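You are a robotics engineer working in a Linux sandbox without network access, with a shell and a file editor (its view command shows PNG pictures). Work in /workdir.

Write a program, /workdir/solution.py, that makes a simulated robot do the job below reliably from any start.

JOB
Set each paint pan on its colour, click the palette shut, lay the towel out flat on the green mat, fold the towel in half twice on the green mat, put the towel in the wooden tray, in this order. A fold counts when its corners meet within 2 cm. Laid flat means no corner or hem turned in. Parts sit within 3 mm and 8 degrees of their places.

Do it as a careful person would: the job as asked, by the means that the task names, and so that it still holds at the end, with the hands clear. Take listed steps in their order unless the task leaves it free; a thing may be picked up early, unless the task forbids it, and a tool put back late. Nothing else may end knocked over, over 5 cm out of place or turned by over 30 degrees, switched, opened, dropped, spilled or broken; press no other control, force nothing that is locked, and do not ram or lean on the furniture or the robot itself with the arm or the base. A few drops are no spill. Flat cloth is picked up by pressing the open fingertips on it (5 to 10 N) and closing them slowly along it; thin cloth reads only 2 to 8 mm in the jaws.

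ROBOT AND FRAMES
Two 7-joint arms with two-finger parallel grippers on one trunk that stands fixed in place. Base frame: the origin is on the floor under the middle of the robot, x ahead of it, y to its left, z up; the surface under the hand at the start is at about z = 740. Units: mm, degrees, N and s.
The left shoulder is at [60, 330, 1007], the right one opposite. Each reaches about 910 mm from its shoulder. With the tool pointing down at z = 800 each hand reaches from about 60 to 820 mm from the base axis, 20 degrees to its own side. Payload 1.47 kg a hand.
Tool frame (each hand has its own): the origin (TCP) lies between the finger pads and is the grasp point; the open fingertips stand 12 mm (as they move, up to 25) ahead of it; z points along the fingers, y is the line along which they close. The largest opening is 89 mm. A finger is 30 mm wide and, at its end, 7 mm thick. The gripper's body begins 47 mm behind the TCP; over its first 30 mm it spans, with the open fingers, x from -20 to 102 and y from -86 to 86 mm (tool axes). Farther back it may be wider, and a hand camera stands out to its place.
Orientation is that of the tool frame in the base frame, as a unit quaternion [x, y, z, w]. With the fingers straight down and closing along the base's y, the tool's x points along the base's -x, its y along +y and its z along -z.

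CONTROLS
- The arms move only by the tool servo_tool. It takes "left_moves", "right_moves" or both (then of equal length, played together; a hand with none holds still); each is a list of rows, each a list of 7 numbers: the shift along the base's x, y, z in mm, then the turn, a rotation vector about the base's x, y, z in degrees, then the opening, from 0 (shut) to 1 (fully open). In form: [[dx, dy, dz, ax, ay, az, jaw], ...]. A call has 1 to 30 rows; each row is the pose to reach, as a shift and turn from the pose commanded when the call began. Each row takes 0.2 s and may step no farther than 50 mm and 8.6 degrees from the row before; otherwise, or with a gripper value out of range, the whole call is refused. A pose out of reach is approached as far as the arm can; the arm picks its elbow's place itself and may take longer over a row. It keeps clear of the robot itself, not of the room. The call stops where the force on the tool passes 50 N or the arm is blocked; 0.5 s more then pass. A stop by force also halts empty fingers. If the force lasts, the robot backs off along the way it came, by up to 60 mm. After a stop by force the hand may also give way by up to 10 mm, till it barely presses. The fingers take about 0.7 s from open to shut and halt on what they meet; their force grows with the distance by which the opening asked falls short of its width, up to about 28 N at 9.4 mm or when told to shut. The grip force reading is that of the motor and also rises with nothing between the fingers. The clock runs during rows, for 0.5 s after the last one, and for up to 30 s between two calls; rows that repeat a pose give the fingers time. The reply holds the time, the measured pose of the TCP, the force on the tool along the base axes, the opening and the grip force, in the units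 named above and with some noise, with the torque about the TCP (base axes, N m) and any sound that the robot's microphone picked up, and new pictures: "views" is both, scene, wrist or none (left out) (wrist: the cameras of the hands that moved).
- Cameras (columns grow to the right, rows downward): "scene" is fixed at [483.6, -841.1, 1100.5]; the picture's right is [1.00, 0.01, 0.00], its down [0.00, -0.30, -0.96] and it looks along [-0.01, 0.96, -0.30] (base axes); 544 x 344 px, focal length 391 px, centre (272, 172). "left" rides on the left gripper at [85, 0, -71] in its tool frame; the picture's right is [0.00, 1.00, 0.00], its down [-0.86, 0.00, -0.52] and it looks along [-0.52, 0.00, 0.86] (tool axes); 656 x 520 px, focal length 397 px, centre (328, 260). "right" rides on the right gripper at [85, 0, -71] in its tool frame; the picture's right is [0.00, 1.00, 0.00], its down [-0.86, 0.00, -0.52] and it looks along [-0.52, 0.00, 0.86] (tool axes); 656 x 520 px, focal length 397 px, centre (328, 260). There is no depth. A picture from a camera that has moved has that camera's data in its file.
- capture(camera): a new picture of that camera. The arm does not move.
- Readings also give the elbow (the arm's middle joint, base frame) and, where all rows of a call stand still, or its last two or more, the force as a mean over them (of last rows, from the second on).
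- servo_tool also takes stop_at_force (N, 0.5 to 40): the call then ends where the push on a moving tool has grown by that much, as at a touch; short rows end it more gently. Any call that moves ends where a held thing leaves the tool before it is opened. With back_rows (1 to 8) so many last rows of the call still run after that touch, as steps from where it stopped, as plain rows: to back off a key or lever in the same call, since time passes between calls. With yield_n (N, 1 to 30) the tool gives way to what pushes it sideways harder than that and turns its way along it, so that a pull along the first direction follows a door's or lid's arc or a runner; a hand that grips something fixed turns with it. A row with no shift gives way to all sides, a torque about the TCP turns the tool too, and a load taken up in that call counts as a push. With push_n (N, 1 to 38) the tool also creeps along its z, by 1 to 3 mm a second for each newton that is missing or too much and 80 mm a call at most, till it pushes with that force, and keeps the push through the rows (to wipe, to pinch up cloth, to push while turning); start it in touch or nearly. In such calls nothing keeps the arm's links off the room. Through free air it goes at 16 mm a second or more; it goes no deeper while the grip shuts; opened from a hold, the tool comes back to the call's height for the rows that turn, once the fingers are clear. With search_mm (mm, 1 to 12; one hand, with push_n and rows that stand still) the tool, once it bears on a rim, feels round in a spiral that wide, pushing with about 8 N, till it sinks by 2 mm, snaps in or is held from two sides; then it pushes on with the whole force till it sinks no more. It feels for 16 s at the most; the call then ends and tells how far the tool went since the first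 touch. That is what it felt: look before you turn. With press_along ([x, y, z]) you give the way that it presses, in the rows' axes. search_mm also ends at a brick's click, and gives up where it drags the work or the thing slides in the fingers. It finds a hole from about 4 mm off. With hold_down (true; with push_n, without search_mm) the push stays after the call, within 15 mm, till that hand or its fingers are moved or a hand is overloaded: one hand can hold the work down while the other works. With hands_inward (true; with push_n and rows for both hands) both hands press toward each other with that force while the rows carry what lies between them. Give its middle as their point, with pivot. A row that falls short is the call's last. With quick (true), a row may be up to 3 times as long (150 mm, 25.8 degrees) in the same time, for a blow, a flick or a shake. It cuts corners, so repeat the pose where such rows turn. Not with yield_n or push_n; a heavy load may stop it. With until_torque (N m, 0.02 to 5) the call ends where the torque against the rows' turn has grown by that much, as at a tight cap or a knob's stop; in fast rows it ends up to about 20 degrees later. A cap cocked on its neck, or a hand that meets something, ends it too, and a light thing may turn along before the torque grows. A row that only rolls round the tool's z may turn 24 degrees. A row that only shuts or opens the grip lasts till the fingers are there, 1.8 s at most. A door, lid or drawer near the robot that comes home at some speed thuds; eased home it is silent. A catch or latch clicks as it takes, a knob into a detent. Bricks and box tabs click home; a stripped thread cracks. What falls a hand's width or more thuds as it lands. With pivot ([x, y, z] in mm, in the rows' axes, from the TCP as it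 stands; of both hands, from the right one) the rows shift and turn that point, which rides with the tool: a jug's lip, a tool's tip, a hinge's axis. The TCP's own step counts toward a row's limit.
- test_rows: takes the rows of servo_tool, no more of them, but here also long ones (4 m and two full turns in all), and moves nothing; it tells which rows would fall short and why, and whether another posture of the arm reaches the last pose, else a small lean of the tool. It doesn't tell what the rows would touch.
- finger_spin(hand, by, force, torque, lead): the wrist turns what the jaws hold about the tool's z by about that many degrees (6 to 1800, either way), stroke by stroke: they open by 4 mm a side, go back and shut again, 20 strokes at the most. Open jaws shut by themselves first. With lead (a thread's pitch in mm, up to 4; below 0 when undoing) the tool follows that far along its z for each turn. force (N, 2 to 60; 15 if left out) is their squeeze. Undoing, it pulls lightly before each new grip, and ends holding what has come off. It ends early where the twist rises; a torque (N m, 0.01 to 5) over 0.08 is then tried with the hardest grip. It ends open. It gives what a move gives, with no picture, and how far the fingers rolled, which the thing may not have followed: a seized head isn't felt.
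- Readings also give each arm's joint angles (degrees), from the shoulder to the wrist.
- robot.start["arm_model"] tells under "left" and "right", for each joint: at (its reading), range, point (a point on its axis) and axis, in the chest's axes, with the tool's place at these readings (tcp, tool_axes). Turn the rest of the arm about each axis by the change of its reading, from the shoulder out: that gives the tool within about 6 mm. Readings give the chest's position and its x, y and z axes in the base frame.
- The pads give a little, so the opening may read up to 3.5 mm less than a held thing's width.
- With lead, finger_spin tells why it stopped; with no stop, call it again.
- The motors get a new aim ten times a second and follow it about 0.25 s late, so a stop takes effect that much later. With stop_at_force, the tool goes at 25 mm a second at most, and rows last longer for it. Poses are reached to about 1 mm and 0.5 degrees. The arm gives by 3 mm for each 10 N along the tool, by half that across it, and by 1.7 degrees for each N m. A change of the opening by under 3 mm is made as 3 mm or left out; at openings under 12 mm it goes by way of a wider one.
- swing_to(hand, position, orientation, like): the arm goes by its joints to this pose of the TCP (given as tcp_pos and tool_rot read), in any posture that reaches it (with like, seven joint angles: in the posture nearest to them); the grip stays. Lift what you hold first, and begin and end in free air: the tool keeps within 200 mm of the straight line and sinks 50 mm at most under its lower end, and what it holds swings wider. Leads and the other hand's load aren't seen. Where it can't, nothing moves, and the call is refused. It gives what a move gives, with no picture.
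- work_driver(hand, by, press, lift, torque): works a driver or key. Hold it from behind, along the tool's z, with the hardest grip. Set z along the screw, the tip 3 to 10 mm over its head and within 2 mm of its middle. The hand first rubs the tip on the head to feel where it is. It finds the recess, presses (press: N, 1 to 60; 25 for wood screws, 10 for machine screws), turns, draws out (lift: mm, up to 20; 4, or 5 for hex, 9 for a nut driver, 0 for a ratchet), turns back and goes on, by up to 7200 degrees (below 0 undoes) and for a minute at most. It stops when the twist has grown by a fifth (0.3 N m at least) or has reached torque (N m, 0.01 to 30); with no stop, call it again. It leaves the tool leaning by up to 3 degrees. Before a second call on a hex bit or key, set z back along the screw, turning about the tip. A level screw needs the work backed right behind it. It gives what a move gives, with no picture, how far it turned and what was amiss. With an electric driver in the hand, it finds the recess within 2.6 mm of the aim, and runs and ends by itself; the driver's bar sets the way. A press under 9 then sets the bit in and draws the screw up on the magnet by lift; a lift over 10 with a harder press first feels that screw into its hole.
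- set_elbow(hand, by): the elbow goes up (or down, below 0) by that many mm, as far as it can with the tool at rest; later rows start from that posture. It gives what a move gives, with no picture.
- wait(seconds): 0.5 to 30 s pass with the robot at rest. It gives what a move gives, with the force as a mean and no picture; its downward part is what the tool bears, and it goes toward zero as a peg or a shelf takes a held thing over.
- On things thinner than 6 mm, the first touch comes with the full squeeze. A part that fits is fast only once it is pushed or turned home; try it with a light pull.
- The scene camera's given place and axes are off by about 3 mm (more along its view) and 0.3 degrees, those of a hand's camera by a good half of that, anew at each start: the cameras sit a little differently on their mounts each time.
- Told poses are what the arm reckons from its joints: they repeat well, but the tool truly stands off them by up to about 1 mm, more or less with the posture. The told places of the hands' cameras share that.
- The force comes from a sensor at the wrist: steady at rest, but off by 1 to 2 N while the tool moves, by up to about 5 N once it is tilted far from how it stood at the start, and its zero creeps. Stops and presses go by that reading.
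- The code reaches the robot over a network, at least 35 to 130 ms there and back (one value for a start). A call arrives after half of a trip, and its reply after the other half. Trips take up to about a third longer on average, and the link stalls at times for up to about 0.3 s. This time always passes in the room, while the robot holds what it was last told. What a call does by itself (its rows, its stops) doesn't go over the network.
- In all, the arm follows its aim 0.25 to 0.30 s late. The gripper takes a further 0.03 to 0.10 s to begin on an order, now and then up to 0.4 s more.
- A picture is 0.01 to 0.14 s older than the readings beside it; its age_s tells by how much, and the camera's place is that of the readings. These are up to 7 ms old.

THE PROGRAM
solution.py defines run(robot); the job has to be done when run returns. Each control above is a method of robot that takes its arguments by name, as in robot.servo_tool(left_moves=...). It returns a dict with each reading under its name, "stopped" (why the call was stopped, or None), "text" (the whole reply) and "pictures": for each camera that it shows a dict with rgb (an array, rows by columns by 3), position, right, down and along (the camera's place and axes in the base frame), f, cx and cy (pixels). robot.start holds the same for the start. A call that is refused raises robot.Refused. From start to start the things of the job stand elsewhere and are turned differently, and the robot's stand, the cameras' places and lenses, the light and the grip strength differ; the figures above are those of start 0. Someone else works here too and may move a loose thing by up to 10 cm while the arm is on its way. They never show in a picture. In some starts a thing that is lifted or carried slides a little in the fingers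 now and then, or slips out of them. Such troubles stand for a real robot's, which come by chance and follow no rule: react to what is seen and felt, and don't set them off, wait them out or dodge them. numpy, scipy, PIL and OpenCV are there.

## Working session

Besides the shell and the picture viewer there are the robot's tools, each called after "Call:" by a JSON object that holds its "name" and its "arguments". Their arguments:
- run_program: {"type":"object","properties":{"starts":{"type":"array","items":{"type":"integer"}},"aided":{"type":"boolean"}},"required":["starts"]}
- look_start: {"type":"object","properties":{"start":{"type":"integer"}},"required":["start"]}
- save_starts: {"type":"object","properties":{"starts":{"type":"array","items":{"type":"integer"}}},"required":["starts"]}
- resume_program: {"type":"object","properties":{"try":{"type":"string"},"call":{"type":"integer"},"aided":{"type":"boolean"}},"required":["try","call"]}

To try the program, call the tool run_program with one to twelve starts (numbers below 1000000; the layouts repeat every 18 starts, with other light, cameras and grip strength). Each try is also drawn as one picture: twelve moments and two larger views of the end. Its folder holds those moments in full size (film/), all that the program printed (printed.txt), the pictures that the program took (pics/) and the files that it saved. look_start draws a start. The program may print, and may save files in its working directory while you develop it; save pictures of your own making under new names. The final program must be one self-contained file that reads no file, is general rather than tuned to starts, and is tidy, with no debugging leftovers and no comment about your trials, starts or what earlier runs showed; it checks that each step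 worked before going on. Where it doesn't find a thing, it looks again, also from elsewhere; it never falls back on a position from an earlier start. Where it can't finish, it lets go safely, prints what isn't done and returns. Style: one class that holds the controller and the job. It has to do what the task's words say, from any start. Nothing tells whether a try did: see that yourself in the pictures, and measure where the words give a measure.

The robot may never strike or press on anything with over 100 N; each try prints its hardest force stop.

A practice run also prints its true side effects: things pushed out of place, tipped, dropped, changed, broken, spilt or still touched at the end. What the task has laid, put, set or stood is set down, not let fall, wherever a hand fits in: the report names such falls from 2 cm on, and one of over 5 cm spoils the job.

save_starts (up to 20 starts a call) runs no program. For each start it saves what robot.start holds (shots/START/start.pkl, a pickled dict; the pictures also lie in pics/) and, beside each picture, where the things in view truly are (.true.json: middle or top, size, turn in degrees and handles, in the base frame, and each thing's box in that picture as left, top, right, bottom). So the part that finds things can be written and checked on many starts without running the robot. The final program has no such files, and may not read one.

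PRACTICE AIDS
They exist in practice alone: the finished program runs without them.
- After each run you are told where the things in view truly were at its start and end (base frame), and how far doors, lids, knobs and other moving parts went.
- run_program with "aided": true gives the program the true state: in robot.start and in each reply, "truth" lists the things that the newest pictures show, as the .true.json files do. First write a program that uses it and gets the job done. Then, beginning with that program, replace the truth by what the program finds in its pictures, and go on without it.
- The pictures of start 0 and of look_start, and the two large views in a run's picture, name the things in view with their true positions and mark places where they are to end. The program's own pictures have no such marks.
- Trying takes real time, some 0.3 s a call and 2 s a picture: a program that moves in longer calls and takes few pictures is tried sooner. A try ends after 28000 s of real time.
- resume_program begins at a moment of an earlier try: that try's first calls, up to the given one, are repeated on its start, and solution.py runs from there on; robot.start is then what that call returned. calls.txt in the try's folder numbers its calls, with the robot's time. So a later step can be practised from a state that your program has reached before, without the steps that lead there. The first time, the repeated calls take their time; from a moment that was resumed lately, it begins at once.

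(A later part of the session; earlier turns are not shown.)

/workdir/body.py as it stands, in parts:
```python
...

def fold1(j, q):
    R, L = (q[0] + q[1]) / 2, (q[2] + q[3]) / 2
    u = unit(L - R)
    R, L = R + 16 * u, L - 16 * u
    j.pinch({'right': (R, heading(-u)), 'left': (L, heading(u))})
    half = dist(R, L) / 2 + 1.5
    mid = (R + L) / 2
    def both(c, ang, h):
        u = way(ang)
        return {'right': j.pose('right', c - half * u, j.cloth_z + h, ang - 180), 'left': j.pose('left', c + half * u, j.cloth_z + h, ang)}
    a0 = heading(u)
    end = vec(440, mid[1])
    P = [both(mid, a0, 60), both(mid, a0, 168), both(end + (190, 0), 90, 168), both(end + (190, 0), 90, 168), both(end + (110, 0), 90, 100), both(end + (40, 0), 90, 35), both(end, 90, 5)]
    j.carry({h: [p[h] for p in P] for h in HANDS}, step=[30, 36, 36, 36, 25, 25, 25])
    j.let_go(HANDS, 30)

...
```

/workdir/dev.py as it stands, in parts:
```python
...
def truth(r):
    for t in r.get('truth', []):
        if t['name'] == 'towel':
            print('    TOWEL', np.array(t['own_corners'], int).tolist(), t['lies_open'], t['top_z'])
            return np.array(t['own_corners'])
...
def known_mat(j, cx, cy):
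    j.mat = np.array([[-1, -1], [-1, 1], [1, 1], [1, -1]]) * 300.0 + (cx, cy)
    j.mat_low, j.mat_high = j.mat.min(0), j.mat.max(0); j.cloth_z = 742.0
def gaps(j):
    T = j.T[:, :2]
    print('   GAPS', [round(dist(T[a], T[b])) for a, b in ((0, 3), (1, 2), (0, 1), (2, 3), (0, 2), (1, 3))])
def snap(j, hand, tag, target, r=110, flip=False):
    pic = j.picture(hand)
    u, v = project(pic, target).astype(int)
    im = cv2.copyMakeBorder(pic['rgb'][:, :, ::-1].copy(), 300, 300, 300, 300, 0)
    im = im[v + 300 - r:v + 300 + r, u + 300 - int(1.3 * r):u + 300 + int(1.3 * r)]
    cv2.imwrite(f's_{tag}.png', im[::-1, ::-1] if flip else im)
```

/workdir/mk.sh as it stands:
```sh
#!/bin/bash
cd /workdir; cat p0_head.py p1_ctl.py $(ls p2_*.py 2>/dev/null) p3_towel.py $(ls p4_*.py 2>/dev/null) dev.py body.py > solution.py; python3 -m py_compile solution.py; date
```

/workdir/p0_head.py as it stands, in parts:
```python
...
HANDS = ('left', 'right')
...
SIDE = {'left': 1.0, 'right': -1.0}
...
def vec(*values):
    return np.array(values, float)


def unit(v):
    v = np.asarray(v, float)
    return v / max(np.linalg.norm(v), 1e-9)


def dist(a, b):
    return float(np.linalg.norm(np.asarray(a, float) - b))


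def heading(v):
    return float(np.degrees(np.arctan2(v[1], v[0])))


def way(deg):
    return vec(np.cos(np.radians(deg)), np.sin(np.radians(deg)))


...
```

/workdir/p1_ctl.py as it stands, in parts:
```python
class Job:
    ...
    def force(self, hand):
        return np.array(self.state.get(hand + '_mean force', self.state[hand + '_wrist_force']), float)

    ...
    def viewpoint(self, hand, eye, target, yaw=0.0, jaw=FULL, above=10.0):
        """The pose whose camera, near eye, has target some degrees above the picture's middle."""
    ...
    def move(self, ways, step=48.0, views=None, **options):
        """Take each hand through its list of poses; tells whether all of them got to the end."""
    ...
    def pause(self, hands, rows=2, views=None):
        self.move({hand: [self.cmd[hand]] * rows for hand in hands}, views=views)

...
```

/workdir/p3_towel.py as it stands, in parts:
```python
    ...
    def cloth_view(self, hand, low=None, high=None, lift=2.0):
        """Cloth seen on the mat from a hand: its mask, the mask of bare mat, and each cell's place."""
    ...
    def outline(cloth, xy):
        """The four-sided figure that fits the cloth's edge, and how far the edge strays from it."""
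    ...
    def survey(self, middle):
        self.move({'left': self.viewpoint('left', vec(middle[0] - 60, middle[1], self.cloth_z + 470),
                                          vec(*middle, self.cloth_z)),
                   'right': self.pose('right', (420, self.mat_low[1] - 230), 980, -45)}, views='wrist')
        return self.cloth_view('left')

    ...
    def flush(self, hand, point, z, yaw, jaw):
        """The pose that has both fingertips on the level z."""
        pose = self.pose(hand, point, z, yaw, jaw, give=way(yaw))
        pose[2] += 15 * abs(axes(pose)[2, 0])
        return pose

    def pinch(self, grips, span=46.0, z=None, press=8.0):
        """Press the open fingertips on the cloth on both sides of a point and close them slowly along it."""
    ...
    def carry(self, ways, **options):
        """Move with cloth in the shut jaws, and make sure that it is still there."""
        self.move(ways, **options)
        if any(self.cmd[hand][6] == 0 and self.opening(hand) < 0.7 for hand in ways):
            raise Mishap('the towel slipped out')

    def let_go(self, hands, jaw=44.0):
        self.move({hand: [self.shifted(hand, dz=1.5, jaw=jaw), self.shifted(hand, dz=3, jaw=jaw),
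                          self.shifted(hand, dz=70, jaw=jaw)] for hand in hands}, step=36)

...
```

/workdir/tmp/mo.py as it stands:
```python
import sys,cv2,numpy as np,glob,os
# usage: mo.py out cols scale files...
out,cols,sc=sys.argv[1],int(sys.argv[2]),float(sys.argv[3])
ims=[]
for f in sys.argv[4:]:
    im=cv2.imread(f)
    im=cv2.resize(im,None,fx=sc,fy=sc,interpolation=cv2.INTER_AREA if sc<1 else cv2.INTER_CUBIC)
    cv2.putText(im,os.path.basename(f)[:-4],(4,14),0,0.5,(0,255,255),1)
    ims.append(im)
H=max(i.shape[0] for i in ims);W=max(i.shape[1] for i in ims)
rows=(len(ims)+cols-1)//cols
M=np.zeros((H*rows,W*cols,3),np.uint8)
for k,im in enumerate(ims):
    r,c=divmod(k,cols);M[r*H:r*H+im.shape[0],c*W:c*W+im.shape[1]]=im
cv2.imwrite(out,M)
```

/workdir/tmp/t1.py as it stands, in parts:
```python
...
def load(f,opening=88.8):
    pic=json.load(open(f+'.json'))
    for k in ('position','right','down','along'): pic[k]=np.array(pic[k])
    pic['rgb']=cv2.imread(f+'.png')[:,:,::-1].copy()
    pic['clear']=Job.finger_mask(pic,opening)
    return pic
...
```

View /workdir/tmp/a.png

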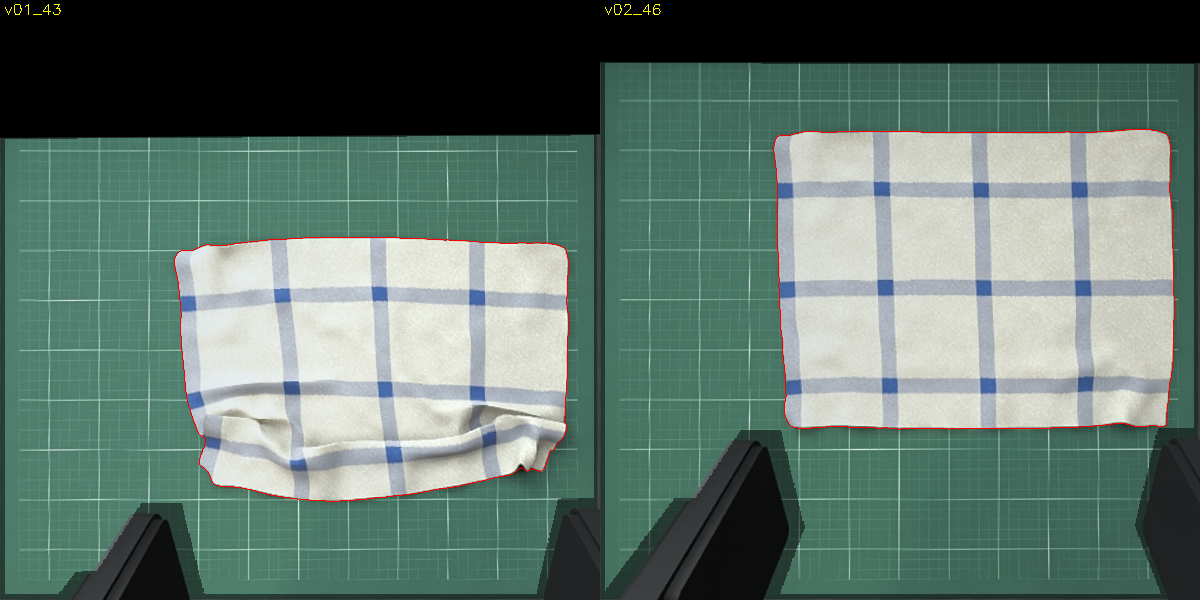

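```bash
cd /workdir && for r in 019 023 024; do echo "== $r"; f=$(ls -d runs/${r}_*)/solution.py; awk '/^def snap/{p=1} p' $f | tail -n +7; grep -a "GAPS\|TOWEL" $(ls -d runs/${r}_*)/printed.txt | tail -4; done
```

```text
== 019
    TOWEL [[666, 209, 763], [388, 465, 745], [388, 482, 746], [663, 206, 743]] 0.52 763.0
   GAPS [4, 17, 378, 390, 390, 378]
== 023
def run(robot):
    j = Job(robot)
    known_mat(j, 490, 305)
    q, _ = j.outline(*j.cloth_view('left')[::2]); print(q)
    S, E = (q[0] + q[3]) / 2, (q[1] + q[2]) / 2
    n = unit(E - S); a = heading(n); u = way(a + 90)
    G = (S + E) / 2
    j.pinch({'left': (G, a)}, span=84, press=8, z=742)
    P = lambda s, h: j.flush('left', G + s * u, 742 + h, a, 0)
    j.move({'left': [P(0, 100), P(40, 195), P(40, 195), P(40, 195)]}, step=30, views='both')
    j.move({'left': [P(-30, 135), P(-130, 40), P(-170, 8)]}, step=25)
    j.let_go(['left'], 50)
    cloth, bare, xy = j.survey((520, 260)); gaps(j)
    TOWEL [[515, 309, 779], [491, 359, 784], [492, 364, 771], [480, 326, 767]] 0.08 969.0
    TOWEL [[548, 289, 743], [523, 322, 746], [527, 334, 743], [509, 305, 747]] 0.27 777.0
   GAPS [42, 13, 41, 34, 50, 22]
== 024
def run(robot):
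    j = Job(robot)
    known_mat(j, 490, 305)
    q, _ = j.outline(*j.cloth_view('left')[::2]); print(q)
    S, E = (q[0] + q[3]) / 2, (q[1] + q[2]) / 2
    n = unit(E - S); a = heading(n); u = way(a + 90)
    G = {'left': E - 14 * n, 'right': S + 14 * n}
    j.move({'left': j.flush('left', E + 30 * n, 830, a, 84), 'right': j.flush('right', S - 40 * n, 830, a - 180, 84)})
    j.pinch({'left': (G['left'], a), 'right': (G['right'], a - 180)}, span=84, press=8, z=742)
    P = lambda s, h: {k: j.flush(k, G[k] + s * u + SIDE[k] * n * 1.0, 742 + h, a - 180 * (k == 'right'), 0) for k in HANDS}
    def go(ps, **kw):
        j.move({h: [p[h] for p in ps] for h in HANDS}, **kw)
    go([P(0, 100), P(20, 190), P(20, 190), P(20, 190)], step=30, views='both')
    go([P(-50, 130), P(-150, 40), P(-190, 8)], step=25)
    j.let_go(HANDS, 40)
    j.move({'right': j.pose('right', (450, -200), 950)})
    cloth, bare, xy = j.survey((540, 240)); gaps(j)
    TOWEL [[538, 325, 773], [504, 344, 780], [507, 354, 767], [501, 335, 756]] 0.06 964.0
    TOWEL [[570, 321, 743], [548, 311, 747], [552, 325, 746], [530, 320, 750]] 0.27 761.0
   GAPS [40, 15, 24, 23, 18, 20]
```

```bash
cd /workdir && python3 - <<'E'
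s=open('body.py').read()
i=s.index('def fold1')
s=s[:i]+'''
def fold1(j, q, C, ang=135):
    R, L = (q[0] + q[1]) / 2, (q[2] + q[3]) / 2
    u = unit(L - R)
    R, L = R + 16 * u, L - 16 * u
    a0 = heading(u)
    j.pinch({'right': (R, a0 - 180), 'left': (L, a0)})
    half = dist(R, L) / 2 + 1.5
    mid = (R + L) / 2
    def both(c, ang, h):
        u = way(ang)
        return {'right': j.pose('right', c - half * u, j.cloth_z + h, ang - 180), 'left': j.pose('left', c + half * u, j.cloth_z + h, ang)}
    n = way(ang - 90)
    S = C - 62 * n
    P = [both(mid, a0, 60), both(mid, a0, 168), both(S + 190 * n, ang, 168), both(S + 190 * n, ang, 168), both(S + 120 * n, ang, 100), both(S + 50 * n, ang, 30), both(S + 25 * n, ang, 8), both(S, ang, 5)]
    j.carry({h: [p[h] for p in P] for h in HANDS}, step=[30, 36, 36, 36, 25, 25, 25, 25])
    j.let_go(HANDS, 30)

def run(robot):
    j = Job(robot)
    known_mat(j, 490, 305); j.ncall = 48
    q, st = j.outline(*j.cloth_view('left')[::2]); print(q.round(), st)
    fold1(j, q, vec(480, 220))
    cloth, bare, xy = j.survey((480, 220)); gaps(j)
    q, st = j.outline(cloth, xy); print(q.round(), st)
    T0 = j.T.copy()
    order = np.argsort(q @ way(45)); S, E = q[order[:2]].mean(0), q[order[2:]].mean(0)
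    n = unit(E - S); a = heading(n); u = way(a + 90)
    G = E - 15 * n
    def look(tag):
        j.pause(['left'], 1, views='scene')
        print('   MOVED', tag, ((j.T - T0)[:, :2] @ u).round().tolist(), j.T[:, 2])
    for press, steps in ((8, 9), (13, 9), (8, 26)):
        level = 746.0
        pose = lambda jaw, h=0, rub=0: j.flush('left', G + rub * n, level + h, a, jaw)
        j.move({'left': [pose(84, 50), pose(84, 14), pose(84, 5)] + [pose(84)] * 3}, step=[48] + [30] * 5)
        level -= np.clip(0.3 * (press - j.force('left')[2]), -6, 6)
        j.pause(['left'], 1)
        js = np.linspace(84, 14, steps)
        for part in (js[:steps // 2 + 1], js[steps // 2 + 1:]):
            j.move({'left': [pose(jw, rub=0.6 * (-1) ** k) for k, jw in enumerate(part)] + [pose(part[-1])] * 2}, views='scene')
            print('   MOVED', press, steps, part[-1], ((j.T - T0)[:, :2] @ u).round().tolist(), j.T[:, 2])
        j.move({'left': [pose(jw, rub=0.6 * (-1) ** k) for k, jw in enumerate(np.linspace(14, 84, 9))] + [pose(84), pose(84, 30)]}, views='scene')
        print('   BACK', ((j.T - T0)[:, :2] @ u).round().tolist())
        T0 = j.T.copy()
'''
open('body.py','w').write(s)
E
./mk.sh
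```

```text
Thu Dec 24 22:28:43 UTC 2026
```

Call:
{"name": "resume_program", "arguments": {"try": "026_start0", "call": 48, "aided": true}}

```text
start 0: the program ran to its end; ended at 167 s after 20 calls; force stops 0; side effects: none; picture: runs/027_start0/film.png
truly, at the start (base frame, mm): pocket palette middle [465.0, -110.0, 745.0], turned -90.0 degrees; paint pan middle [521.0, -86.0, 747.0], turned -2.0 degrees; paint pan middle [461.0, -230.0, 747.0], turned 122.0 degrees; paint pan middle [640.0, -126.0, 747.0], turned -105.0 degrees; paint pan middle [531.0, -196.0, 747.0], turned -78.0 degrees; paint pan middle [614.0, -45.0, 747.0], turned 100.0 degrees; paint pan middle [585.0, -139.0, 747.0], turned -96.0 degrees; paint pan middle [679.0, -187.0, 747.0], turned -143.0 degrees; palette lid middle [585.0, -259.0, 750.0], turned -178.0 degrees; towel middle [754.0, -119.0, 758.0], its own corners [[761.0, -69.0, 754.0], [821.0, -216.0, 741.0], [757.0, -147.0, 772.0], [662.0, -9.0, 741.0]], 26% lying open; green mat top [490.0, 305.0, 742.0], turned 90.0 degrees; cloth tray top [318.0, -150.0, 745.0], turned -90.0 degrees; wooden tray middle [318.0, -150.0, 752.0], turned -90.0 degrees
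truly, at the end (base frame, mm): pocket palette middle [465.0, -110.0, 745.0], turned -90.0 degrees; paint pan middle [521.0, -86.0, 747.0], turned -2.0 degrees; paint pan middle [461.0, -230.0, 747.0], turned 122.0 degrees; paint pan middle [640.0, -126.0, 747.0], turned -105.0 degrees; paint pan middle [531.0, -196.0, 747.0], turned -78.0 degrees; paint pan middle [614.0, -45.0, 747.0], turned 100.0 degrees; paint pan middle [585.0, -139.0, 747.0], turned -96.0 degrees; paint pan middle [679.0, -187.0, 747.0], turned -143.0 degrees; palette lid middle [585.0, -259.0, 750.0], turned -178.0 degrees; towel middle [493.0, 235.0, 747.0], its own corners [[445.0, 411.0, 743.0], [659.0, 187.0, 743.0], [663.0, 176.0, 743.0], [438.0, 390.0, 749.0]], 47% lying open; green mat top [490.0, 305.0, 742.0], turned 90.0 degrees; cloth tray top [318.0, -150.0, 745.0], turned -90.0 degrees; wooden tray middle [318.0, -150.0, 752.0], turned -90.0 degrees
1] g0.1
[56 servo t=139.2 +2.1 real 10] l 522.3 263.9 767.3 46.2 0.2 -0.1 49.2 F[0.8, 0.2, 2.6] g0.2
    TOWEL [[413, 405, 743], [663, 155, 743], [663, 150, 743], [412, 382, 748]] 0.48 765.0
   MOVED 8 9 49.0 [-21.0, 18.0, 17.0, -19.0] [743. 743. 743. 748.]
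[57 servo t=141.0 +1.8 real 13] l 522.4 263.5 769.9 46.1 0 -0.1 12.8 F[0.4, 0.0, 2.7] g0.7
    TOWEL [[438, 403, 743], [658, 181, 743], [661, 171, 743], [432, 381, 748]] 0.46 776.0
   MOVED 8 9 14.0 [-40.0, 40.0, 34.0, -34.0] [743. 743. 743. 748.]
[58 servo t=143.9 +2.9 real 16] l 521.3 263.8 786.9 46 -0.3 0 84 F[0.7, 0.0, -0.1] g0.0
    TOWEL [[414, 410, 743], [661, 176, 743], [664, 166, 743], [410, 388, 748]] 0.49 772.0
   BACK [-18.0, 34.0, 28.0, -13.0]
[59 servo t=145.9 +2.0 real 6] l 521.8 263.3 759.6 46 -0.2 -0.1 84 F[0.1, -0.0, 0.4] g0.2
[60 servo t=146.8 +0.9 real 3] l 521.8 263.3 759.7 46 -0.2 -0.1 84 F[0.0, 0.0, 0.5] g0.1
[61 servo t=148.8 +2.0 real 10] l 523.4 263.8 767.2 46.1 0.3 -0 48.4 F[0.4, 0.0, 4.7] g1.2
    TOWEL [[434, 407, 743], [662, 175, 743], [665, 164, 743], [429, 384, 748]] 0.47 774.0
   MOVED 13 9 49.0 [-16.0, -1.0, -2.0, -16.0] [743. 743. 743. 748.]
[62 servo t=150.7 +1.9 real 10] l 523.1 263.6 769.5 46.2 0.1 0 14.8 F[-0.5, 0.2, 5.3] g2.9
    TOWEL [[454, 399, 743], [658, 188, 743], [661, 177, 743], [448, 377, 748]] 0.44 776.0
   MOVED 13 9 14.0 [-36.0, 11.0, 10.0, -35.0] [743. 743. 743. 748.]
[63 servo t=153.7 +3.0 real 13] l 521.6 264 785.9 46.2 -0.2 0.1 84.4 F[0.0, -0.2, 0.2] g0.1
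    TOWEL [[421, 413, 743], [661, 182, 743], [664, 172, 743], [417, 391, 748]] 0.48 765.0
   BACK [-3.0, 4.0, 4.0, -3.0]
[64 servo t=155.8 +2.1 real 4] l 521.4 263.9 759.6 46.2 -0.2 0.1 84.4 F[0.2, 0.0, 0.1] g0.0
[65 servo t=156.6 +0.8 real 3] l 521.5 263.9 759.8 46.2 -0.2 0.1 84.4 F[0.2, 0.0, 0.1] g0.0
[66 servo t=160.5 +3.9 real 16] l 521.9 263.4 767.7 46.2 -0.1 -0.2 47.6 F[0.1, 0.0, 2.7] g0.0
    TOWEL [[442, 408, 743], [661, 181, 743], [665, 171, 743], [436, 387, 748]] 0.47 778.0
   MOVED 8 26 47.6 [-19.0, -1.0, -1.0, -16.0] [743. 743. 743. 748.]
[67 servo t=164.2 +3.7 real 18] l 522 263.7 769.6 46.2 0 0 14.8 F[-0.6, 0.0, 3.0] g2.3
    TOWEL [[462, 402, 743], [658, 189, 743], [663, 177, 743], [455, 381, 748]] 0.45 778.0
   MOVED 8 26 14.0 [-37.0, 7.0, 4.0, -34.0] [743. 743. 743. 748.]
[68 servo t=167.0 +2.8 real 12] l 521 263.8 787.4 45.9 -0 0.1 84 F[0.1, -0.2, -0.2] g0.0
    TOWEL [[445, 411, 743], [659, 187, 743], [663, 176, 743], [438, 390, 749]] 0.47 776.0
   BACK [-19.0, 5.0, 4.0, -16.0]
```

```bash
cd /workdir && head -22 runs/027_start0/printed.txt | cut -c1-200; python3 tmp/mo.py tmp/a.png 2 1 runs/027_start0/v*.png
```

```text
[[363.  29.]
 [657.  34.]
 [657. 431.]
 [360. 419.]] 8.943303208269528
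[49 servo t=118.9 +4.4 real 7] l 509.8 408.4 766.7 90.5 -0.1 -0.1 46.4 F[-0.4, -0.1, 4.0] g0.3 r 510.7 47.8 766.9 -90.2 -0.1 0.1 46.4 F[-0.9, -0.1, 3.3] g0.5
[50 servo t=121.2 +2.3 real 8] l 510.3 407.9 768 90.5 0.3 0.2 2.4 F[-1.0, -0.2, 6.4] g27.9 r 511 48.2 768.2 -90.3 -0.2 0.4 2.4 F[-0.4, -0.5, 5.7] g27.9
[51 servo t=127.0 +5.8 real 31] l 307.7 304.1 771.7 135.3 0.2 -0.2 2.4 F[0.4, 0.3, 1.0] g27.8 r 565.7 47.7 771.9 -45.2 -0.2 0.1 2.4 F[-0.1, 0.5, 1.3] g28.1
[52 servo t=128.6 +1.6 real 7] l 307.4 304.5 840.9 135.4 0.2 -0.2 29.6 F[0.1, 0.1, -0.3] g0.1 r 565.8 47.6 842 -45.2 -0.2 0.1 29.6 F[-0.3, 0.4, 0.3] g0.0
[53 servo t=132.8 +4.2 real 6] l 379.3 219.1 1109.1 0.4 28.1 0.2 88.8 F[-0.5, 0.3, -0.5] g0.0 r 420.1 -225.6 1005.4 -45.2 -0.2 0.2 29.6 F[0.0, -0.1, 0.3] g0.0
    TOWEL [[388, 409, 743], [666, 132, 743], [666, 128, 743], [389, 385, 748]] 0.51 756.0
   GAPS [24, 4, 392, 378, 395, 375]
[[570.  27.]
 [672. 133.]
 [392. 417.]
 [286. 309.]] 8.603072115608802
[54 servo t=136.2 +3.4 real 6] l 521.9 263.8 759.8 46.1 -0.3 -0.1 84.8 F[0.2, -0.2, -0.1] g0.0
[55 servo t=137.1 +0.9 real 3] l 521.9 263.8 759.9 46.1 -0.3 -0.1 84.8 F[0.2, -0.2, -0.1] g0.1
[56 servo t=139.2 +2.1 real 10] l 522.3 263.9 767.3 46.2 0.2 -0.1 49.2 F[0.8, 0.2, 2.6] g0.2
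    TOWEL [[413, 405, 743], [663, 155, 743], [663, 150, 743], [412, 382, 748]] 0.48 765.0
   MOVED 8 9 49.0 [-21.0, 18.0, 17.0, -19.0] [743. 743. 743. 748.]
[57 servo t=141.0 +1.8 real 13] l 522.4 263.5 769.9 46.1 0 -0.1 12.8 F[0.4, 0.0, 2.7] g0.7
    TOWEL [[438, 403, 743], [658, 181, 743], [661, 171, 743], [432, 381, 748]] 0.46 776.0
```

View /workdir/tmp/a.png

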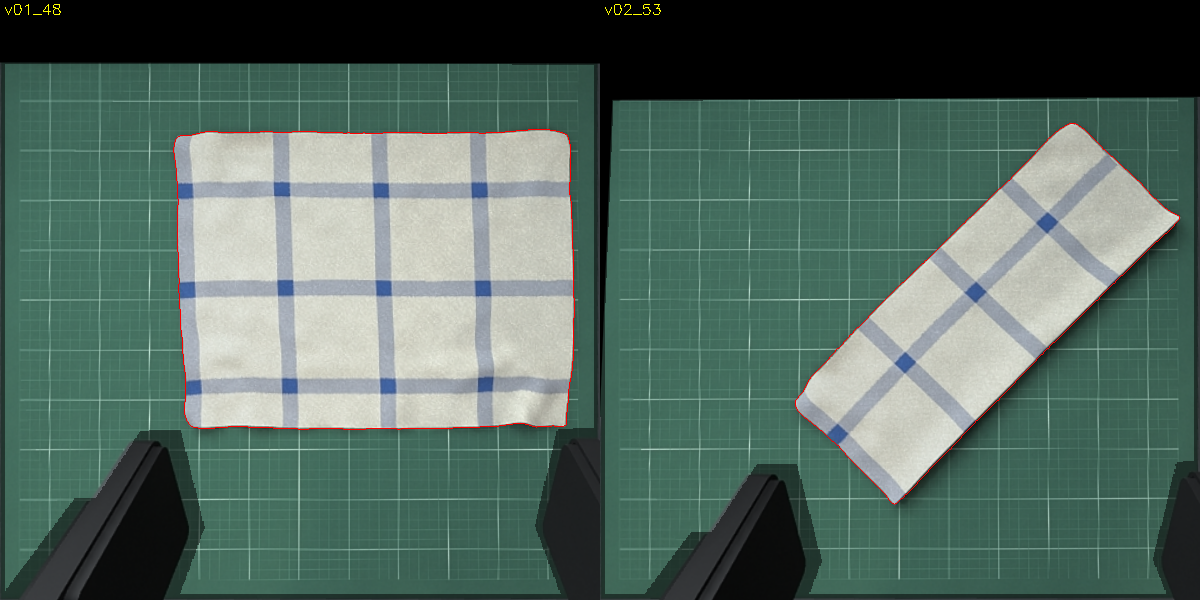

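```bash
cd /workdir && ls runs/027_start0/pics | head; python3 - <<'E'
import cv2
a=cv2.imread('runs/027_start0/v01_48.png'); b=cv2.imread('runs/027_start0/v02_53.png')
def z(im,x,y): return cv2.resize(im[y-60:y+60,x-60:x+60],None,fx=3,fy=3,interpolation=cv2.INTER_CUBIC)
import numpy as np
cv2.imwrite('tmp/a.png',np.hstack([z(a,215,400),z(a,530,400),z(b,225,400),z(b,470,160)]))
E
```

```text
067_left.json
067_left.png
067_right.json
067_right.png
074_left.json
074_left.png
074_right.json
074_right.png
078_scene.json
078_scene.png
```

View /workdir/tmp/a.png

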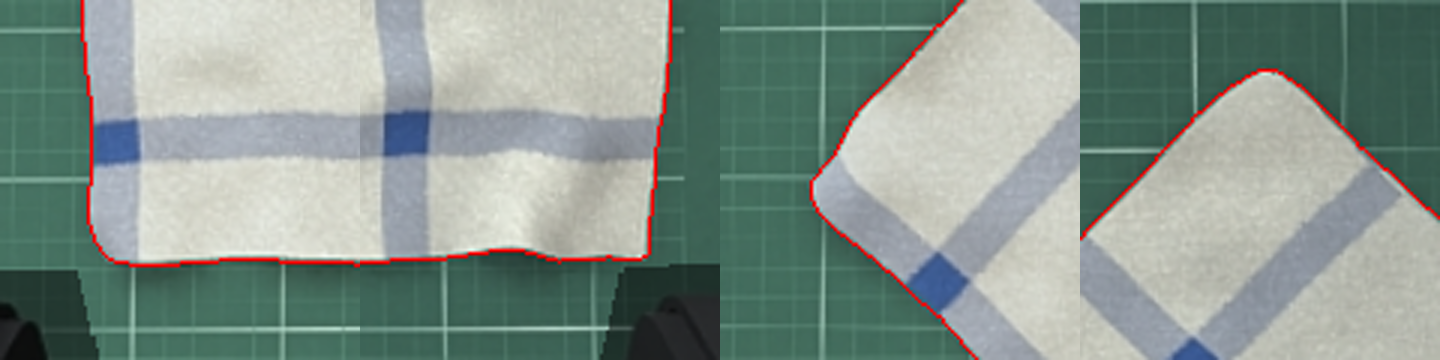

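```bash
cd /workdir && python3 - <<'E'
import cv2, numpy as np
def z(f,x,y,lo=(190,5)):
    im=cv2.imread(f); im=cv2.copyMakeBorder(im,60,60,60,60,0)
    r=600-(x-lo[0])+60; c=600-(y-lo[1])+60
    return cv2.resize(im[r-45:r+45,c-45:c+45],None,fx=2.5,fy=2.5,interpolation=cv2.INTER_CUBIC)
A='runs/025_start0/v07_31.png';B='runs/025_start0/v09_42.png';C='runs/025_start0/v10_45.png';D='runs/026_start0/v01_43.png'
r1=np.hstack([z(A,620,474),z(A,480,180),z(A,405,338),z(B,535,420),z(B,545,55),z(B,290,60)])
r2=np.hstack([z(C,650,420),z(C,660,55),z(D,530,415),z(D,535,50),z(D,325,70),z(D,330,385)])
cv2.imwrite('tmp/a.png',np.vstack([r1,r2]))
E
```

```text
(no output)
```

View /workdir/tmp/a.png

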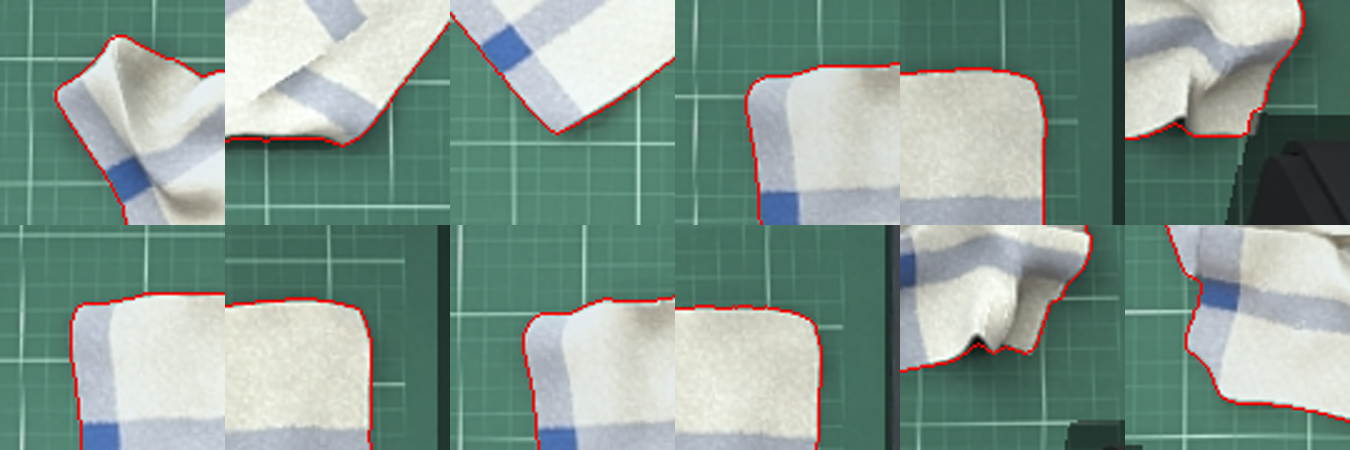

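```bash
cd /workdir && cp body.py tmp/body027.py && cat > body.py <<'E'
def run(robot):
    j = Job(robot)
    known_mat(j, 490, 305); j.ncall = 48
    T = truth(robot.start)
    def look(hand, k, off, yaw, tag, r=80):
        tgt = j.T[k] if hasattr(j, 'T') and j.T is not None else T[k]
        tgt = np.array(tgt, float)
        j.move({hand: j.viewpoint(hand, tgt + off, tgt, yaw)}, views='wrist')
        snap(j, hand, tag, j.T[k].astype(float), r)
    look('left', 3, vec(70, 70, 110), 45, 'a3')
    look('left', 0, vec(70, -70, 110), -45, 'b0')
    j.move({'left': j.pose('left', (500, 330), 900, 0)})
    look('right', 1, vec(70, 70, 110), 45, 'c1')
    j.move({'right': j.pose('right', (520, -200), 950, -45)})
    p = T[1][:2] + vec(-16, 110)
    j.pinch({'left': (p, 0)}, span=50)
    j.carry({'left': [j.pose('left', p, 900), j.pose('left', p, 900), j.pose('left', p, 900)]}, views='scene')
    look('right', 1, vec(-40, -150, 60), -135, 'd1', 140)
    look('right', 1, vec(-130, -90, 70), -170, 'e1', 140)
E
./mk.sh
```

```text
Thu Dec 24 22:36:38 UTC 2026
```

Call:
{"name": "resume_program", "arguments": {"try": "026_start0", "call": 48, "aided": true}}

```text
start 0: the program ran to its end; ended at 141 s after 10 calls; force stops 0; side effects: paint towel is still touched; picture: runs/028_start0/film.png
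truly, at the start (base frame, mm): pocket palette middle [465.0, -110.0, 745.0], turned -90.0 degrees; paint pan middle [521.0, -86.0, 747.0], turned -2.0 degrees; paint pan middle [461.0, -230.0, 747.0], turned 122.0 degrees; paint pan middle [640.0, -126.0, 747.0], turned -105.0 degrees; paint pan middle [531.0, -196.0, 747.0], turned -78.0 degrees; paint pan middle [614.0, -45.0, 747.0], turned 100.0 degrees; paint pan middle [585.0, -139.0, 747.0], turned -96.0 degrees; paint pan middle [679.0, -187.0, 747.0], turned -143.0 degrees; palette lid middle [585.0, -259.0, 750.0], turned -178.0 degrees; towel middle [754.0, -119.0, 758.0], its own corners [[761.0, -69.0, 754.0], [821.0, -216.0, 741.0], [757.0, -147.0, 772.0], [662.0, -9.0, 741.0]], 26% lying open; green mat top [490.0, 305.0, 742.0], turned 90.0 degrees; cloth tray top [318.0, -150.0, 745.0], turned -90.0 degrees; wooden tray middle [318.0, -150.0, 752.0], turned -90.0 degrees
truly, at the end (base frame, mm): pocket palette middle [465.0, -110.0, 745.0], turned -90.0 degrees; paint pan middle [521.0, -86.0, 747.0], turned -2.0 degrees; paint pan middle [461.0, -230.0, 747.0], turned 122.0 degrees; paint pan middle [640.0, -126.0, 747.0], turned -105.0 degrees; paint pan middle [531.0, -196.0, 747.0], turned -78.0 degrees; paint pan middle [614.0, -45.0, 747.0], turned 100.0 degrees; paint pan middle [585.0, -139.0, 747.0], turned -96.0 degrees; paint pan middle [679.0, -187.0, 747.0], turned -143.0 degrees; palette lid middle [585.0, -259.0, 750.0], turned -178.0 degrees; towel middle [564.0, 196.0, 784.0], its own corners [[728.0, 312.0, 743.0], [657.0, 161.0, 807.0], [505.0, 15.0, 743.0], [443.0, 367.0, 743.0]], 64% lying open; cloth tray top [318.0, -150.0, 745.0], turned -90.0 degrees
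    TOWEL [[654, 426, 743], [656, 38, 743], [364, 39, 743], [364, 413, 743]] 0.98 756.0
[49 servo t=117.2 +2.7 real 4] l 359.7 408.3 816.8 45 -15.2 -15.1 88.4 F[0.4, -0.2, -0.3] g0.1
    TOWEL [[654, 426, 743], [656, 38, 743], [364, 39, 743], [364, 413, 743]] 0.98 756.0
[50 servo t=120.4 +3.2 real 5] l 650.9 428.7 816.5 -44.7 -15.2 15 88.4 F[0.2, 0.2, 0.4] g0.0
    TOWEL [[654, 426, 743], [656, 38, 743], [364, 39, 743], [364, 413, 743]] 0.98 756.0
[51 servo t=122.5 +2.1 real 2] l 499.6 328.7 911.5 0.2 -0.1 -0 88.4 F[-0.2, -0.1, 0.1] g0.1
[52 servo t=125.8 +3.3 real 5] r 614.4 -0.4 814.2 38 -1.5 -6.7 88.8 F[-0.5, 0.3, 0.0] g0.0 right hand out of reach, approached as far as the arm can: row 12 (row 12: joint 1 at its end (1 is at the shoulder); short by 30.0 mm and 7.0 degrees)
    TOWEL [[654, 426, 743], [656, 38, 743], [364, 39, 743], [364, 413, 743]] 0.98 756.0
[53 servo t=128.7 +2.9 real 3] r 520.3 -200.3 963.5 -45.2 0 -0 88.8 F[-0.3, -0.2, 0.2] g0.1
[54 servo t=131.7 +3.0 real 6] l 641 147.1 766.1 0.3 0.1 0 50 F[-0.1, 0.3, 2.9] g0.5
[55 servo t=134.0 +2.3 real 7] l 642 147.4 767.9 0.5 -0.1 -0.1 2.8 F[0.8, 0.5, 4.4] g12.1
[56 servo t=135.9 +1.9 real 7] l 640.7 147.5 923.9 0.3 -0.3 -0 2.8 F[-0.6, 0.2, 0.2] g12.2
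    TOWEL [[728, 312, 743], [658, 174, 810], [500, 14, 743], [443, 367, 743]] 0.65 915.0
[57 servo t=139.3 +3.4 real 12] r 679.9 113.9 871.9 -134.9 -1.3 52.8 89.2 F[-1.0, -3.8, -2.3] g0.1
    TOWEL [[728, 312, 743], [660, 176, 811], [501, 14, 743], [443, 367, 743]] 0.65 917.0
[58 servo t=140.8 +1.5 real 7] r 662.2 110.5 876.6 -153.6 16 45.1 86.8 F[4.3, -7.4, -3.5] g0.0 right hand out of reach, approached as far as the arm can: row 4 (row 4: joint 1, 7 at its end (1 is at the shoulder); short by 4.0 mm and 3.0 degrees)
    TOWEL [[728, 312, 743], [657, 161, 807], [505, 15, 743], [443, 367, 743]] 0.64 917.0
```

```bash
cd /workdir && python3 tmp/mo.py tmp/a.png 3 1.5 runs/028*/s_*.png
```

```text
(no output)
```

View /workdir/tmp/a.png

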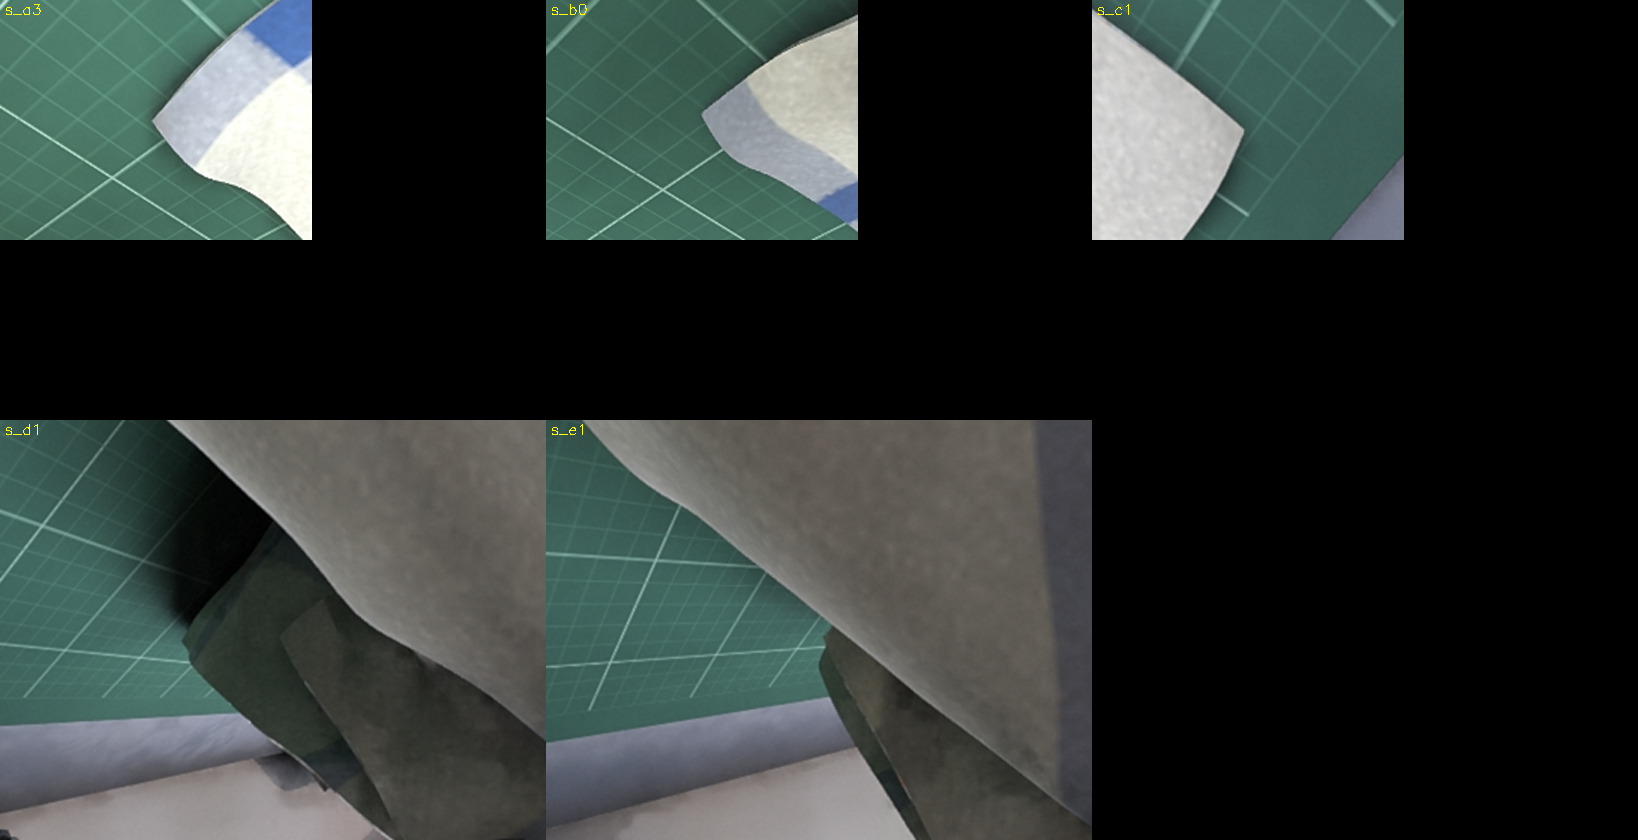

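```bash
cd /workdir && python3 - <<'E'
import pickle
s=pickle.load(open('shots/0/start.pkl','rb'))
m=s['arm_model']
for h in m:
    print(h, [(j['at'],j['range']) for j in (m[h]['joints'] if 'joints' in m[h] else [])] or m[h].keys())
E
cat > body.py <<'E'
def halves(j, q):
    order = np.argsort(q @ way(45))
    return q[order[:2]].mean(0), q[order[2:]].mean(0)

def fold2(j, S, E, press=6):
    n = unit(E - S); a = heading(n); u = way(a + 90)
    G = {'left': E - 16 * n, 'right': S + 14 * n}
    j.move({'left': j.flush('left', E + 30 * n, 840, a, 84), 'right': j.flush('right', S - 40 * n, 840, a - 180, 84)})
    j.pinch({'left': (G['left'], a), 'right': (G['right'], a - 180)}, span=84, press=press)
    P = lambda s, h: {k: j.flush(k, G[k] + s * u + SIDE[k] * n * 1.0, 742 + h, a - 180 * (k == 'right'), 0) for k in HANDS}
    def go(ps, **kw):
        j.carry({h: [p[h] for p in ps] for h in HANDS}, **kw)
    go([P(0, 100), P(40, 200), P(40, 200), P(40, 200)], step=30, views='scene')
    go([P(-30, 135), P(-130, 35), P(-160, 8), P(-185, 6)], step=25, views='scene')
    j.let_go(HANDS, 36)

def run(robot):
    j = Job(robot)
    known_mat(j, 490, 305); j.ncall = 53
    q, st = j.outline(*j.cloth_view('left')[::2]); print(q.round(), st)
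    fold2(j, *halves(j, q))
    j.move({'right': j.pose('right', (500, -200), 950)})
    cloth, bare, xy = j.survey((540, 160)); gaps(j)
    q, st = j.outline(cloth, xy); print(q.round(), st)
    order = np.argsort(q @ way(135))
    S, E = q[order[:2]].mean(0), q[order[2:]].mean(0)
    u = unit(E - S); a = heading(u) - 90
    j.move({'left': j.viewpoint('left', vec(330, 250, 1150), vec(400, -30, 742)), 'right': j.flush('right', S, 850, a, 70)})
    j.pinch({'right': (S + 27 * u, a)}, span=70, press=7)
    G = S + 27 * u
    j.carry({'right': [j.pose('right', G + 20 * u, 842), j.pose('right', G + 60 * u, 990), j.pose('right', G + 60 * u, 990)]}, step=30, views='both')
    tray = vec(318, -150)
    j.carry({'right': [j.pose('right', tray + (0, 115), 990, 0)] * 3}, step=36, views='both')
    j.carry({'right': [j.pose('right', tray + (0, s), 745 + h, 0) for s, h in ((100, 195), (40, 135), (-50, 40), (-80, 10))]}, step=25, views='scene')
    j.let_go(['right'], 36)
    j.move({'right': j.viewpoint('right', vec(330, -150, 1100), vec(*tray, 745))}, views='wrist'); gaps(j)
E
./mk.sh
```

```text
left dict_keys(['at', 'range', 'point', 'axis', 'slides', 'tcp', 'tool_axes'])
right dict_keys(['at', 'range', 'point', 'axis', 'slides', 'tcp', 'tool_axes'])
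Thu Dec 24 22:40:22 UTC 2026
```

Call:
{"name": "resume_program", "arguments": {"try": "027_start0", "call": 53, "aided": true}}

```text
start 0: the program crashed; ended at 164 s after 12 calls; force stops 0; side effects: none; picture: runs/029_start0/film.png
truly, at the start (base frame, mm): pocket palette middle [465.0, -110.0, 745.0], turned -90.0 degrees; paint pan middle [521.0, -86.0, 747.0], turned -2.0 degrees; paint pan middle [461.0, -230.0, 747.0], turned 122.0 degrees; paint pan middle [640.0, -126.0, 747.0], turned -105.0 degrees; paint pan middle [531.0, -196.0, 747.0], turned -78.0 degrees; paint pan middle [614.0, -45.0, 747.0], turned 100.0 degrees; paint pan middle [585.0, -139.0, 747.0], turned -96.0 degrees; paint pan middle [679.0, -187.0, 747.0], turned -143.0 degrees; palette lid middle [585.0, -259.0, 750.0], turned -178.0 degrees; towel middle [754.0, -119.0, 758.0], its own corners [[761.0, -69.0, 754.0], [821.0, -216.0, 741.0], [757.0, -147.0, 772.0], [662.0, -9.0, 741.0]], 26% lying open; green mat top [490.0, 305.0, 742.0], turned 90.0 degrees; cloth tray top [318.0, -150.0, 745.0], turned -90.0 degrees; wooden tray middle [318.0, -150.0, 752.0], turned -90.0 degrees
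truly, at the end (base frame, mm): pocket palette middle [465.0, -110.0, 745.0], turned -90.0 degrees; paint pan middle [521.0, -86.0, 747.0], turned -2.0 degrees; paint pan middle [461.0, -230.0, 747.0], turned 122.0 degrees; paint pan middle [640.0, -126.0, 747.0], turned -105.0 degrees; paint pan middle [531.0, -196.0, 747.0], turned -78.0 degrees; paint pan middle [614.0, -45.0, 747.0], turned 100.0 degrees; paint pan middle [585.0, -139.0, 747.0], turned -96.0 degrees; paint pan middle [679.0, -187.0, 747.0], turned -143.0 degrees; palette lid middle [585.0, -259.0, 750.0], turned -178.0 degrees; towel middle [557.0, 147.0, 746.0], its own corners [[538.0, 263.0, 743.0], [550.0, 248.0, 743.0], [514.0, 259.0, 743.0], [538.0, 248.0, 751.0]], 27% lying open; green mat top [490.0, 305.0, 742.0], turned 90.0 degrees; cloth tray top [318.0, -150.0, 745.0], turned -90.0 degrees; wooden tray middle [318.0, -150.0, 752.0], turned -90.0 degrees
60, 242, 743], [524, 253, 743], [548, 242, 751]] 0.24 783.0
[59 servo t=151.1 +1.5 real 9] l 653.7 136.8 841.8 46.2 -0.1 -0.4 35.6 F[0.4, 0.2, -0.4] g0.0 r 570.5 49.6 842.1 -133.7 -0.2 -0.2 35.6 F[-0.5, -0.1, 0.1] g0.0
[60 servo t=153.9 +2.8 real 4] r 500.2 -197.3 975.1 -133.8 -0.4 -0 35.6 F[-0.4, 0.1, 0.4] g0.0
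[61 servo t=157.8 +3.9 real 5] l 438.7 160.6 1109.1 -0 28.4 -0.1 88.8 F[-0.7, -0.3, -0.7] g0.1 r 420.8 -224.4 1004.8 -45.1 0.1 -0.1 35.6 F[-0.1, 0.3, 0.2] g0.0
    TOWEL [[538, 263, 743], [550, 248, 743], [514, 259, 743], [538, 248, 751]] 0.27 764.0
   GAPS [15, 38, 19, 26, 24, 12]
[[580.  23.]
 [685. 132.]
 [531. 279.]
 [431. 157.]] 15.41558563669918
[62 servo t=161.3 +3.5 real 5] l 302.6 196.1 1064.2 -0 30.5 -31.8 88.8 F[-0.3, 0.0, -1.3] g0.1 r 604.9 38.5 886.7 34.9 0.8 0.5 67.6 F[0.0, 0.1, 0.1] g0.0 right hand out of reach, approached as far as the arm can: row 11 (row 11: joint 1 at its end (1 is at the shoulder); short by 19.0 mm and 5.0 degrees)
[63 servo t=162.7 +1.4 real 1] r 604.8 38.2 885.8 35.4 0.8 0.4 70.8 F[-0.1, 0.0, 0.2] g0.1 right hand out of reach, approached as far as the arm can: row 1 (row 1: joint 1 at its end (1 is at the shoulder); short by 47.0 mm and 6.0 degrees)
[64 servo t=163.5 +0.8 real 1] r 605 39.2 882.7 35.4 0.8 0.4 70.8 F[-0.2, 0.0, 0.2] g0.0 right hand out of reach, approached as far as the arm can: row 1 (row 1: joint 1 at its end (1 is at the shoulder); short by 44.0 mm and 4.0 degrees)
[65 servo t=164.4 +0.9 real 2] r 605.1 38.9 882.8 35.4 0.8 0.9 0 F[-0.1, -0.2, -0.2] g21.9 right hand out of reach, approached as far as the arm can: row 1 (row 1: joint 1 at its end (1 is at the shoulder); short by 24.0 mm and 0.0 degrees)
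    TOWEL [[538, 263, 743], [550, 248, 743], [514, 259, 743], [538, 248, 751]] 0.27 764.0
Traceback (most recent call last):
  File "solution.py", line 581, in run
    j.carry({'right': [j.pose('right', G + 20 * u, 842), j.pose('right', G + 60 * u, 990), j.pose('right', G + 60 * u, 990)]}, step=30, views='both')
    ~~~~~~~^^^^^^^^^^^^^^^^^^^^^^^^^^^^^^^^^^^^^^^^^^^^^^^^^^^^^^^^^^^^^^^^^^^^^^^^^^^^^^^^^^^^^^^^^^^^^^^^^^^^^^^^^^^^^^^^^^^^^^^^^^^^^^^^^^^^^^^^^^
  File "solution.py", line 406, in carry
    raise Mishap('the towel slipped out')
<run_path>.Mishap: the towel slipped out
```

```bash
cd /workdir && head -12 runs/029_start0/printed.txt | cut -c1-200; ls runs/029_start0/pics; python3 - <<'E'
import pickle
s=pickle.load(open('shots/0/start.pkl','rb'))
m=s['arm_model']
for h in m: print(h, m[h]['range'])
E
grep -a "joint angles" runs/029_start0/* -r | head -2; python3 tmp/mo.py tmp/a.png 2 1 runs/029*/v02*.png $(ls runs/029*/pics/*scene.png | head -1)
```

```text
[[570.  28.]
 [672. 133.]
 [391. 418.]
 [286. 309.]] 9.104821834101838
[54 servo t=136.2 +3.4 real 4] l 552.2 298.4 853 46.1 0 -0.1 85.6 F[0.2, -0.4, -0.3] g0.1 r 400.3 139.7 853.3 -133.9 -0.6 -0 83.6 F[-0.4, -0.1, -0.1] g0.1
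[55 servo t=139.0 +2.8 real 10] l 521.2 264.4 758.2 45.9 0.3 -0 84.8 F[-0.1, 0.4, 4.4] g1.8 r 438.2 179.9 757.9 -133.8 -0.2 0.1 84 F[-1.0, -0.4, 4.0] g1.2
[56 servo t=142.0 +3.0 real 18] l 521.5 264.5 769.5 46 0.4 0.2 13.2 F[-0.7, 1.6, 7.1] g27.8 r 439.1 180.2 768.7 -133.8 -0 0.1 5.2 F[-0.3, -1.2, 4.6] g7.7
[57 servo t=145.6 +3.6 real 23] l 491.5 292.9 966.4 46.1 0 -0.4 4.8 F[-1.2, -0.7, 0.5] g4.9 r 408.3 206.2 966.9 -133.8 -0.2 -0.1 4.8 F[0.4, 0.6, 0.3] g7.4
    TOWEL [[498, 302, 781], [514, 270, 782], [491, 270, 762], [485, 298, 787]] 0.06 973.0
[58 servo t=149.6 +4.0 real 26] l 655.2 137.2 775.5 46.2 -0.1 -0.4 4.4 F[-2.2, 0.5, 6.5] g27.5 r 571.2 51.2 775.3 -133.7 -0.3 0.4 4.8 F[-0.2, 1.9, 5.4] g28.2
    TOWEL [[549, 257, 743], [560, 242, 743], [524, 253, 743], [548, 242, 751]] 0.24 783.0
[59 servo t=151.1 +1.5 real 9] l 653.7 136.8 841.8 46.2 -0.1 -0.4 35.6 F[0.4, 0.2, -0.4] g0.0 r 570.5 49.6 842.1 -133.7 -0.2 -0.2 35.6 F[-0.5, -0.1, 0.1] g0.0
076_left.json
076_left.png
076_right.json
076_right.png
081_scene.json
081_scene.png
082_scene.json
082_scene.png
085_left.json
085_left.png
085_right.json
085_right.png
090_right.json
090_right.png
090_scene.json
090_scene.png
left [[-175.0, 175.0], [-116.0, 118.0], [-175.0, 175.0], [-3.0, 181.0], [-175.0, 175.0], [-95.0, 178.0], [-175.0, 175.0]]
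right [[-175.0, 175.0], [-116.0, 118.0], [-175.0, 175.0], [-3.0, 181.0], [-175.0, 175.0], [-95.0, 178.0], [-175.0, 175.0]]
runs/029_start0/solution.py:        guess = heading(place - SHOULDER[hand]) + SIDE[hand] * self.state[hand + '_joint angles'][6]
```

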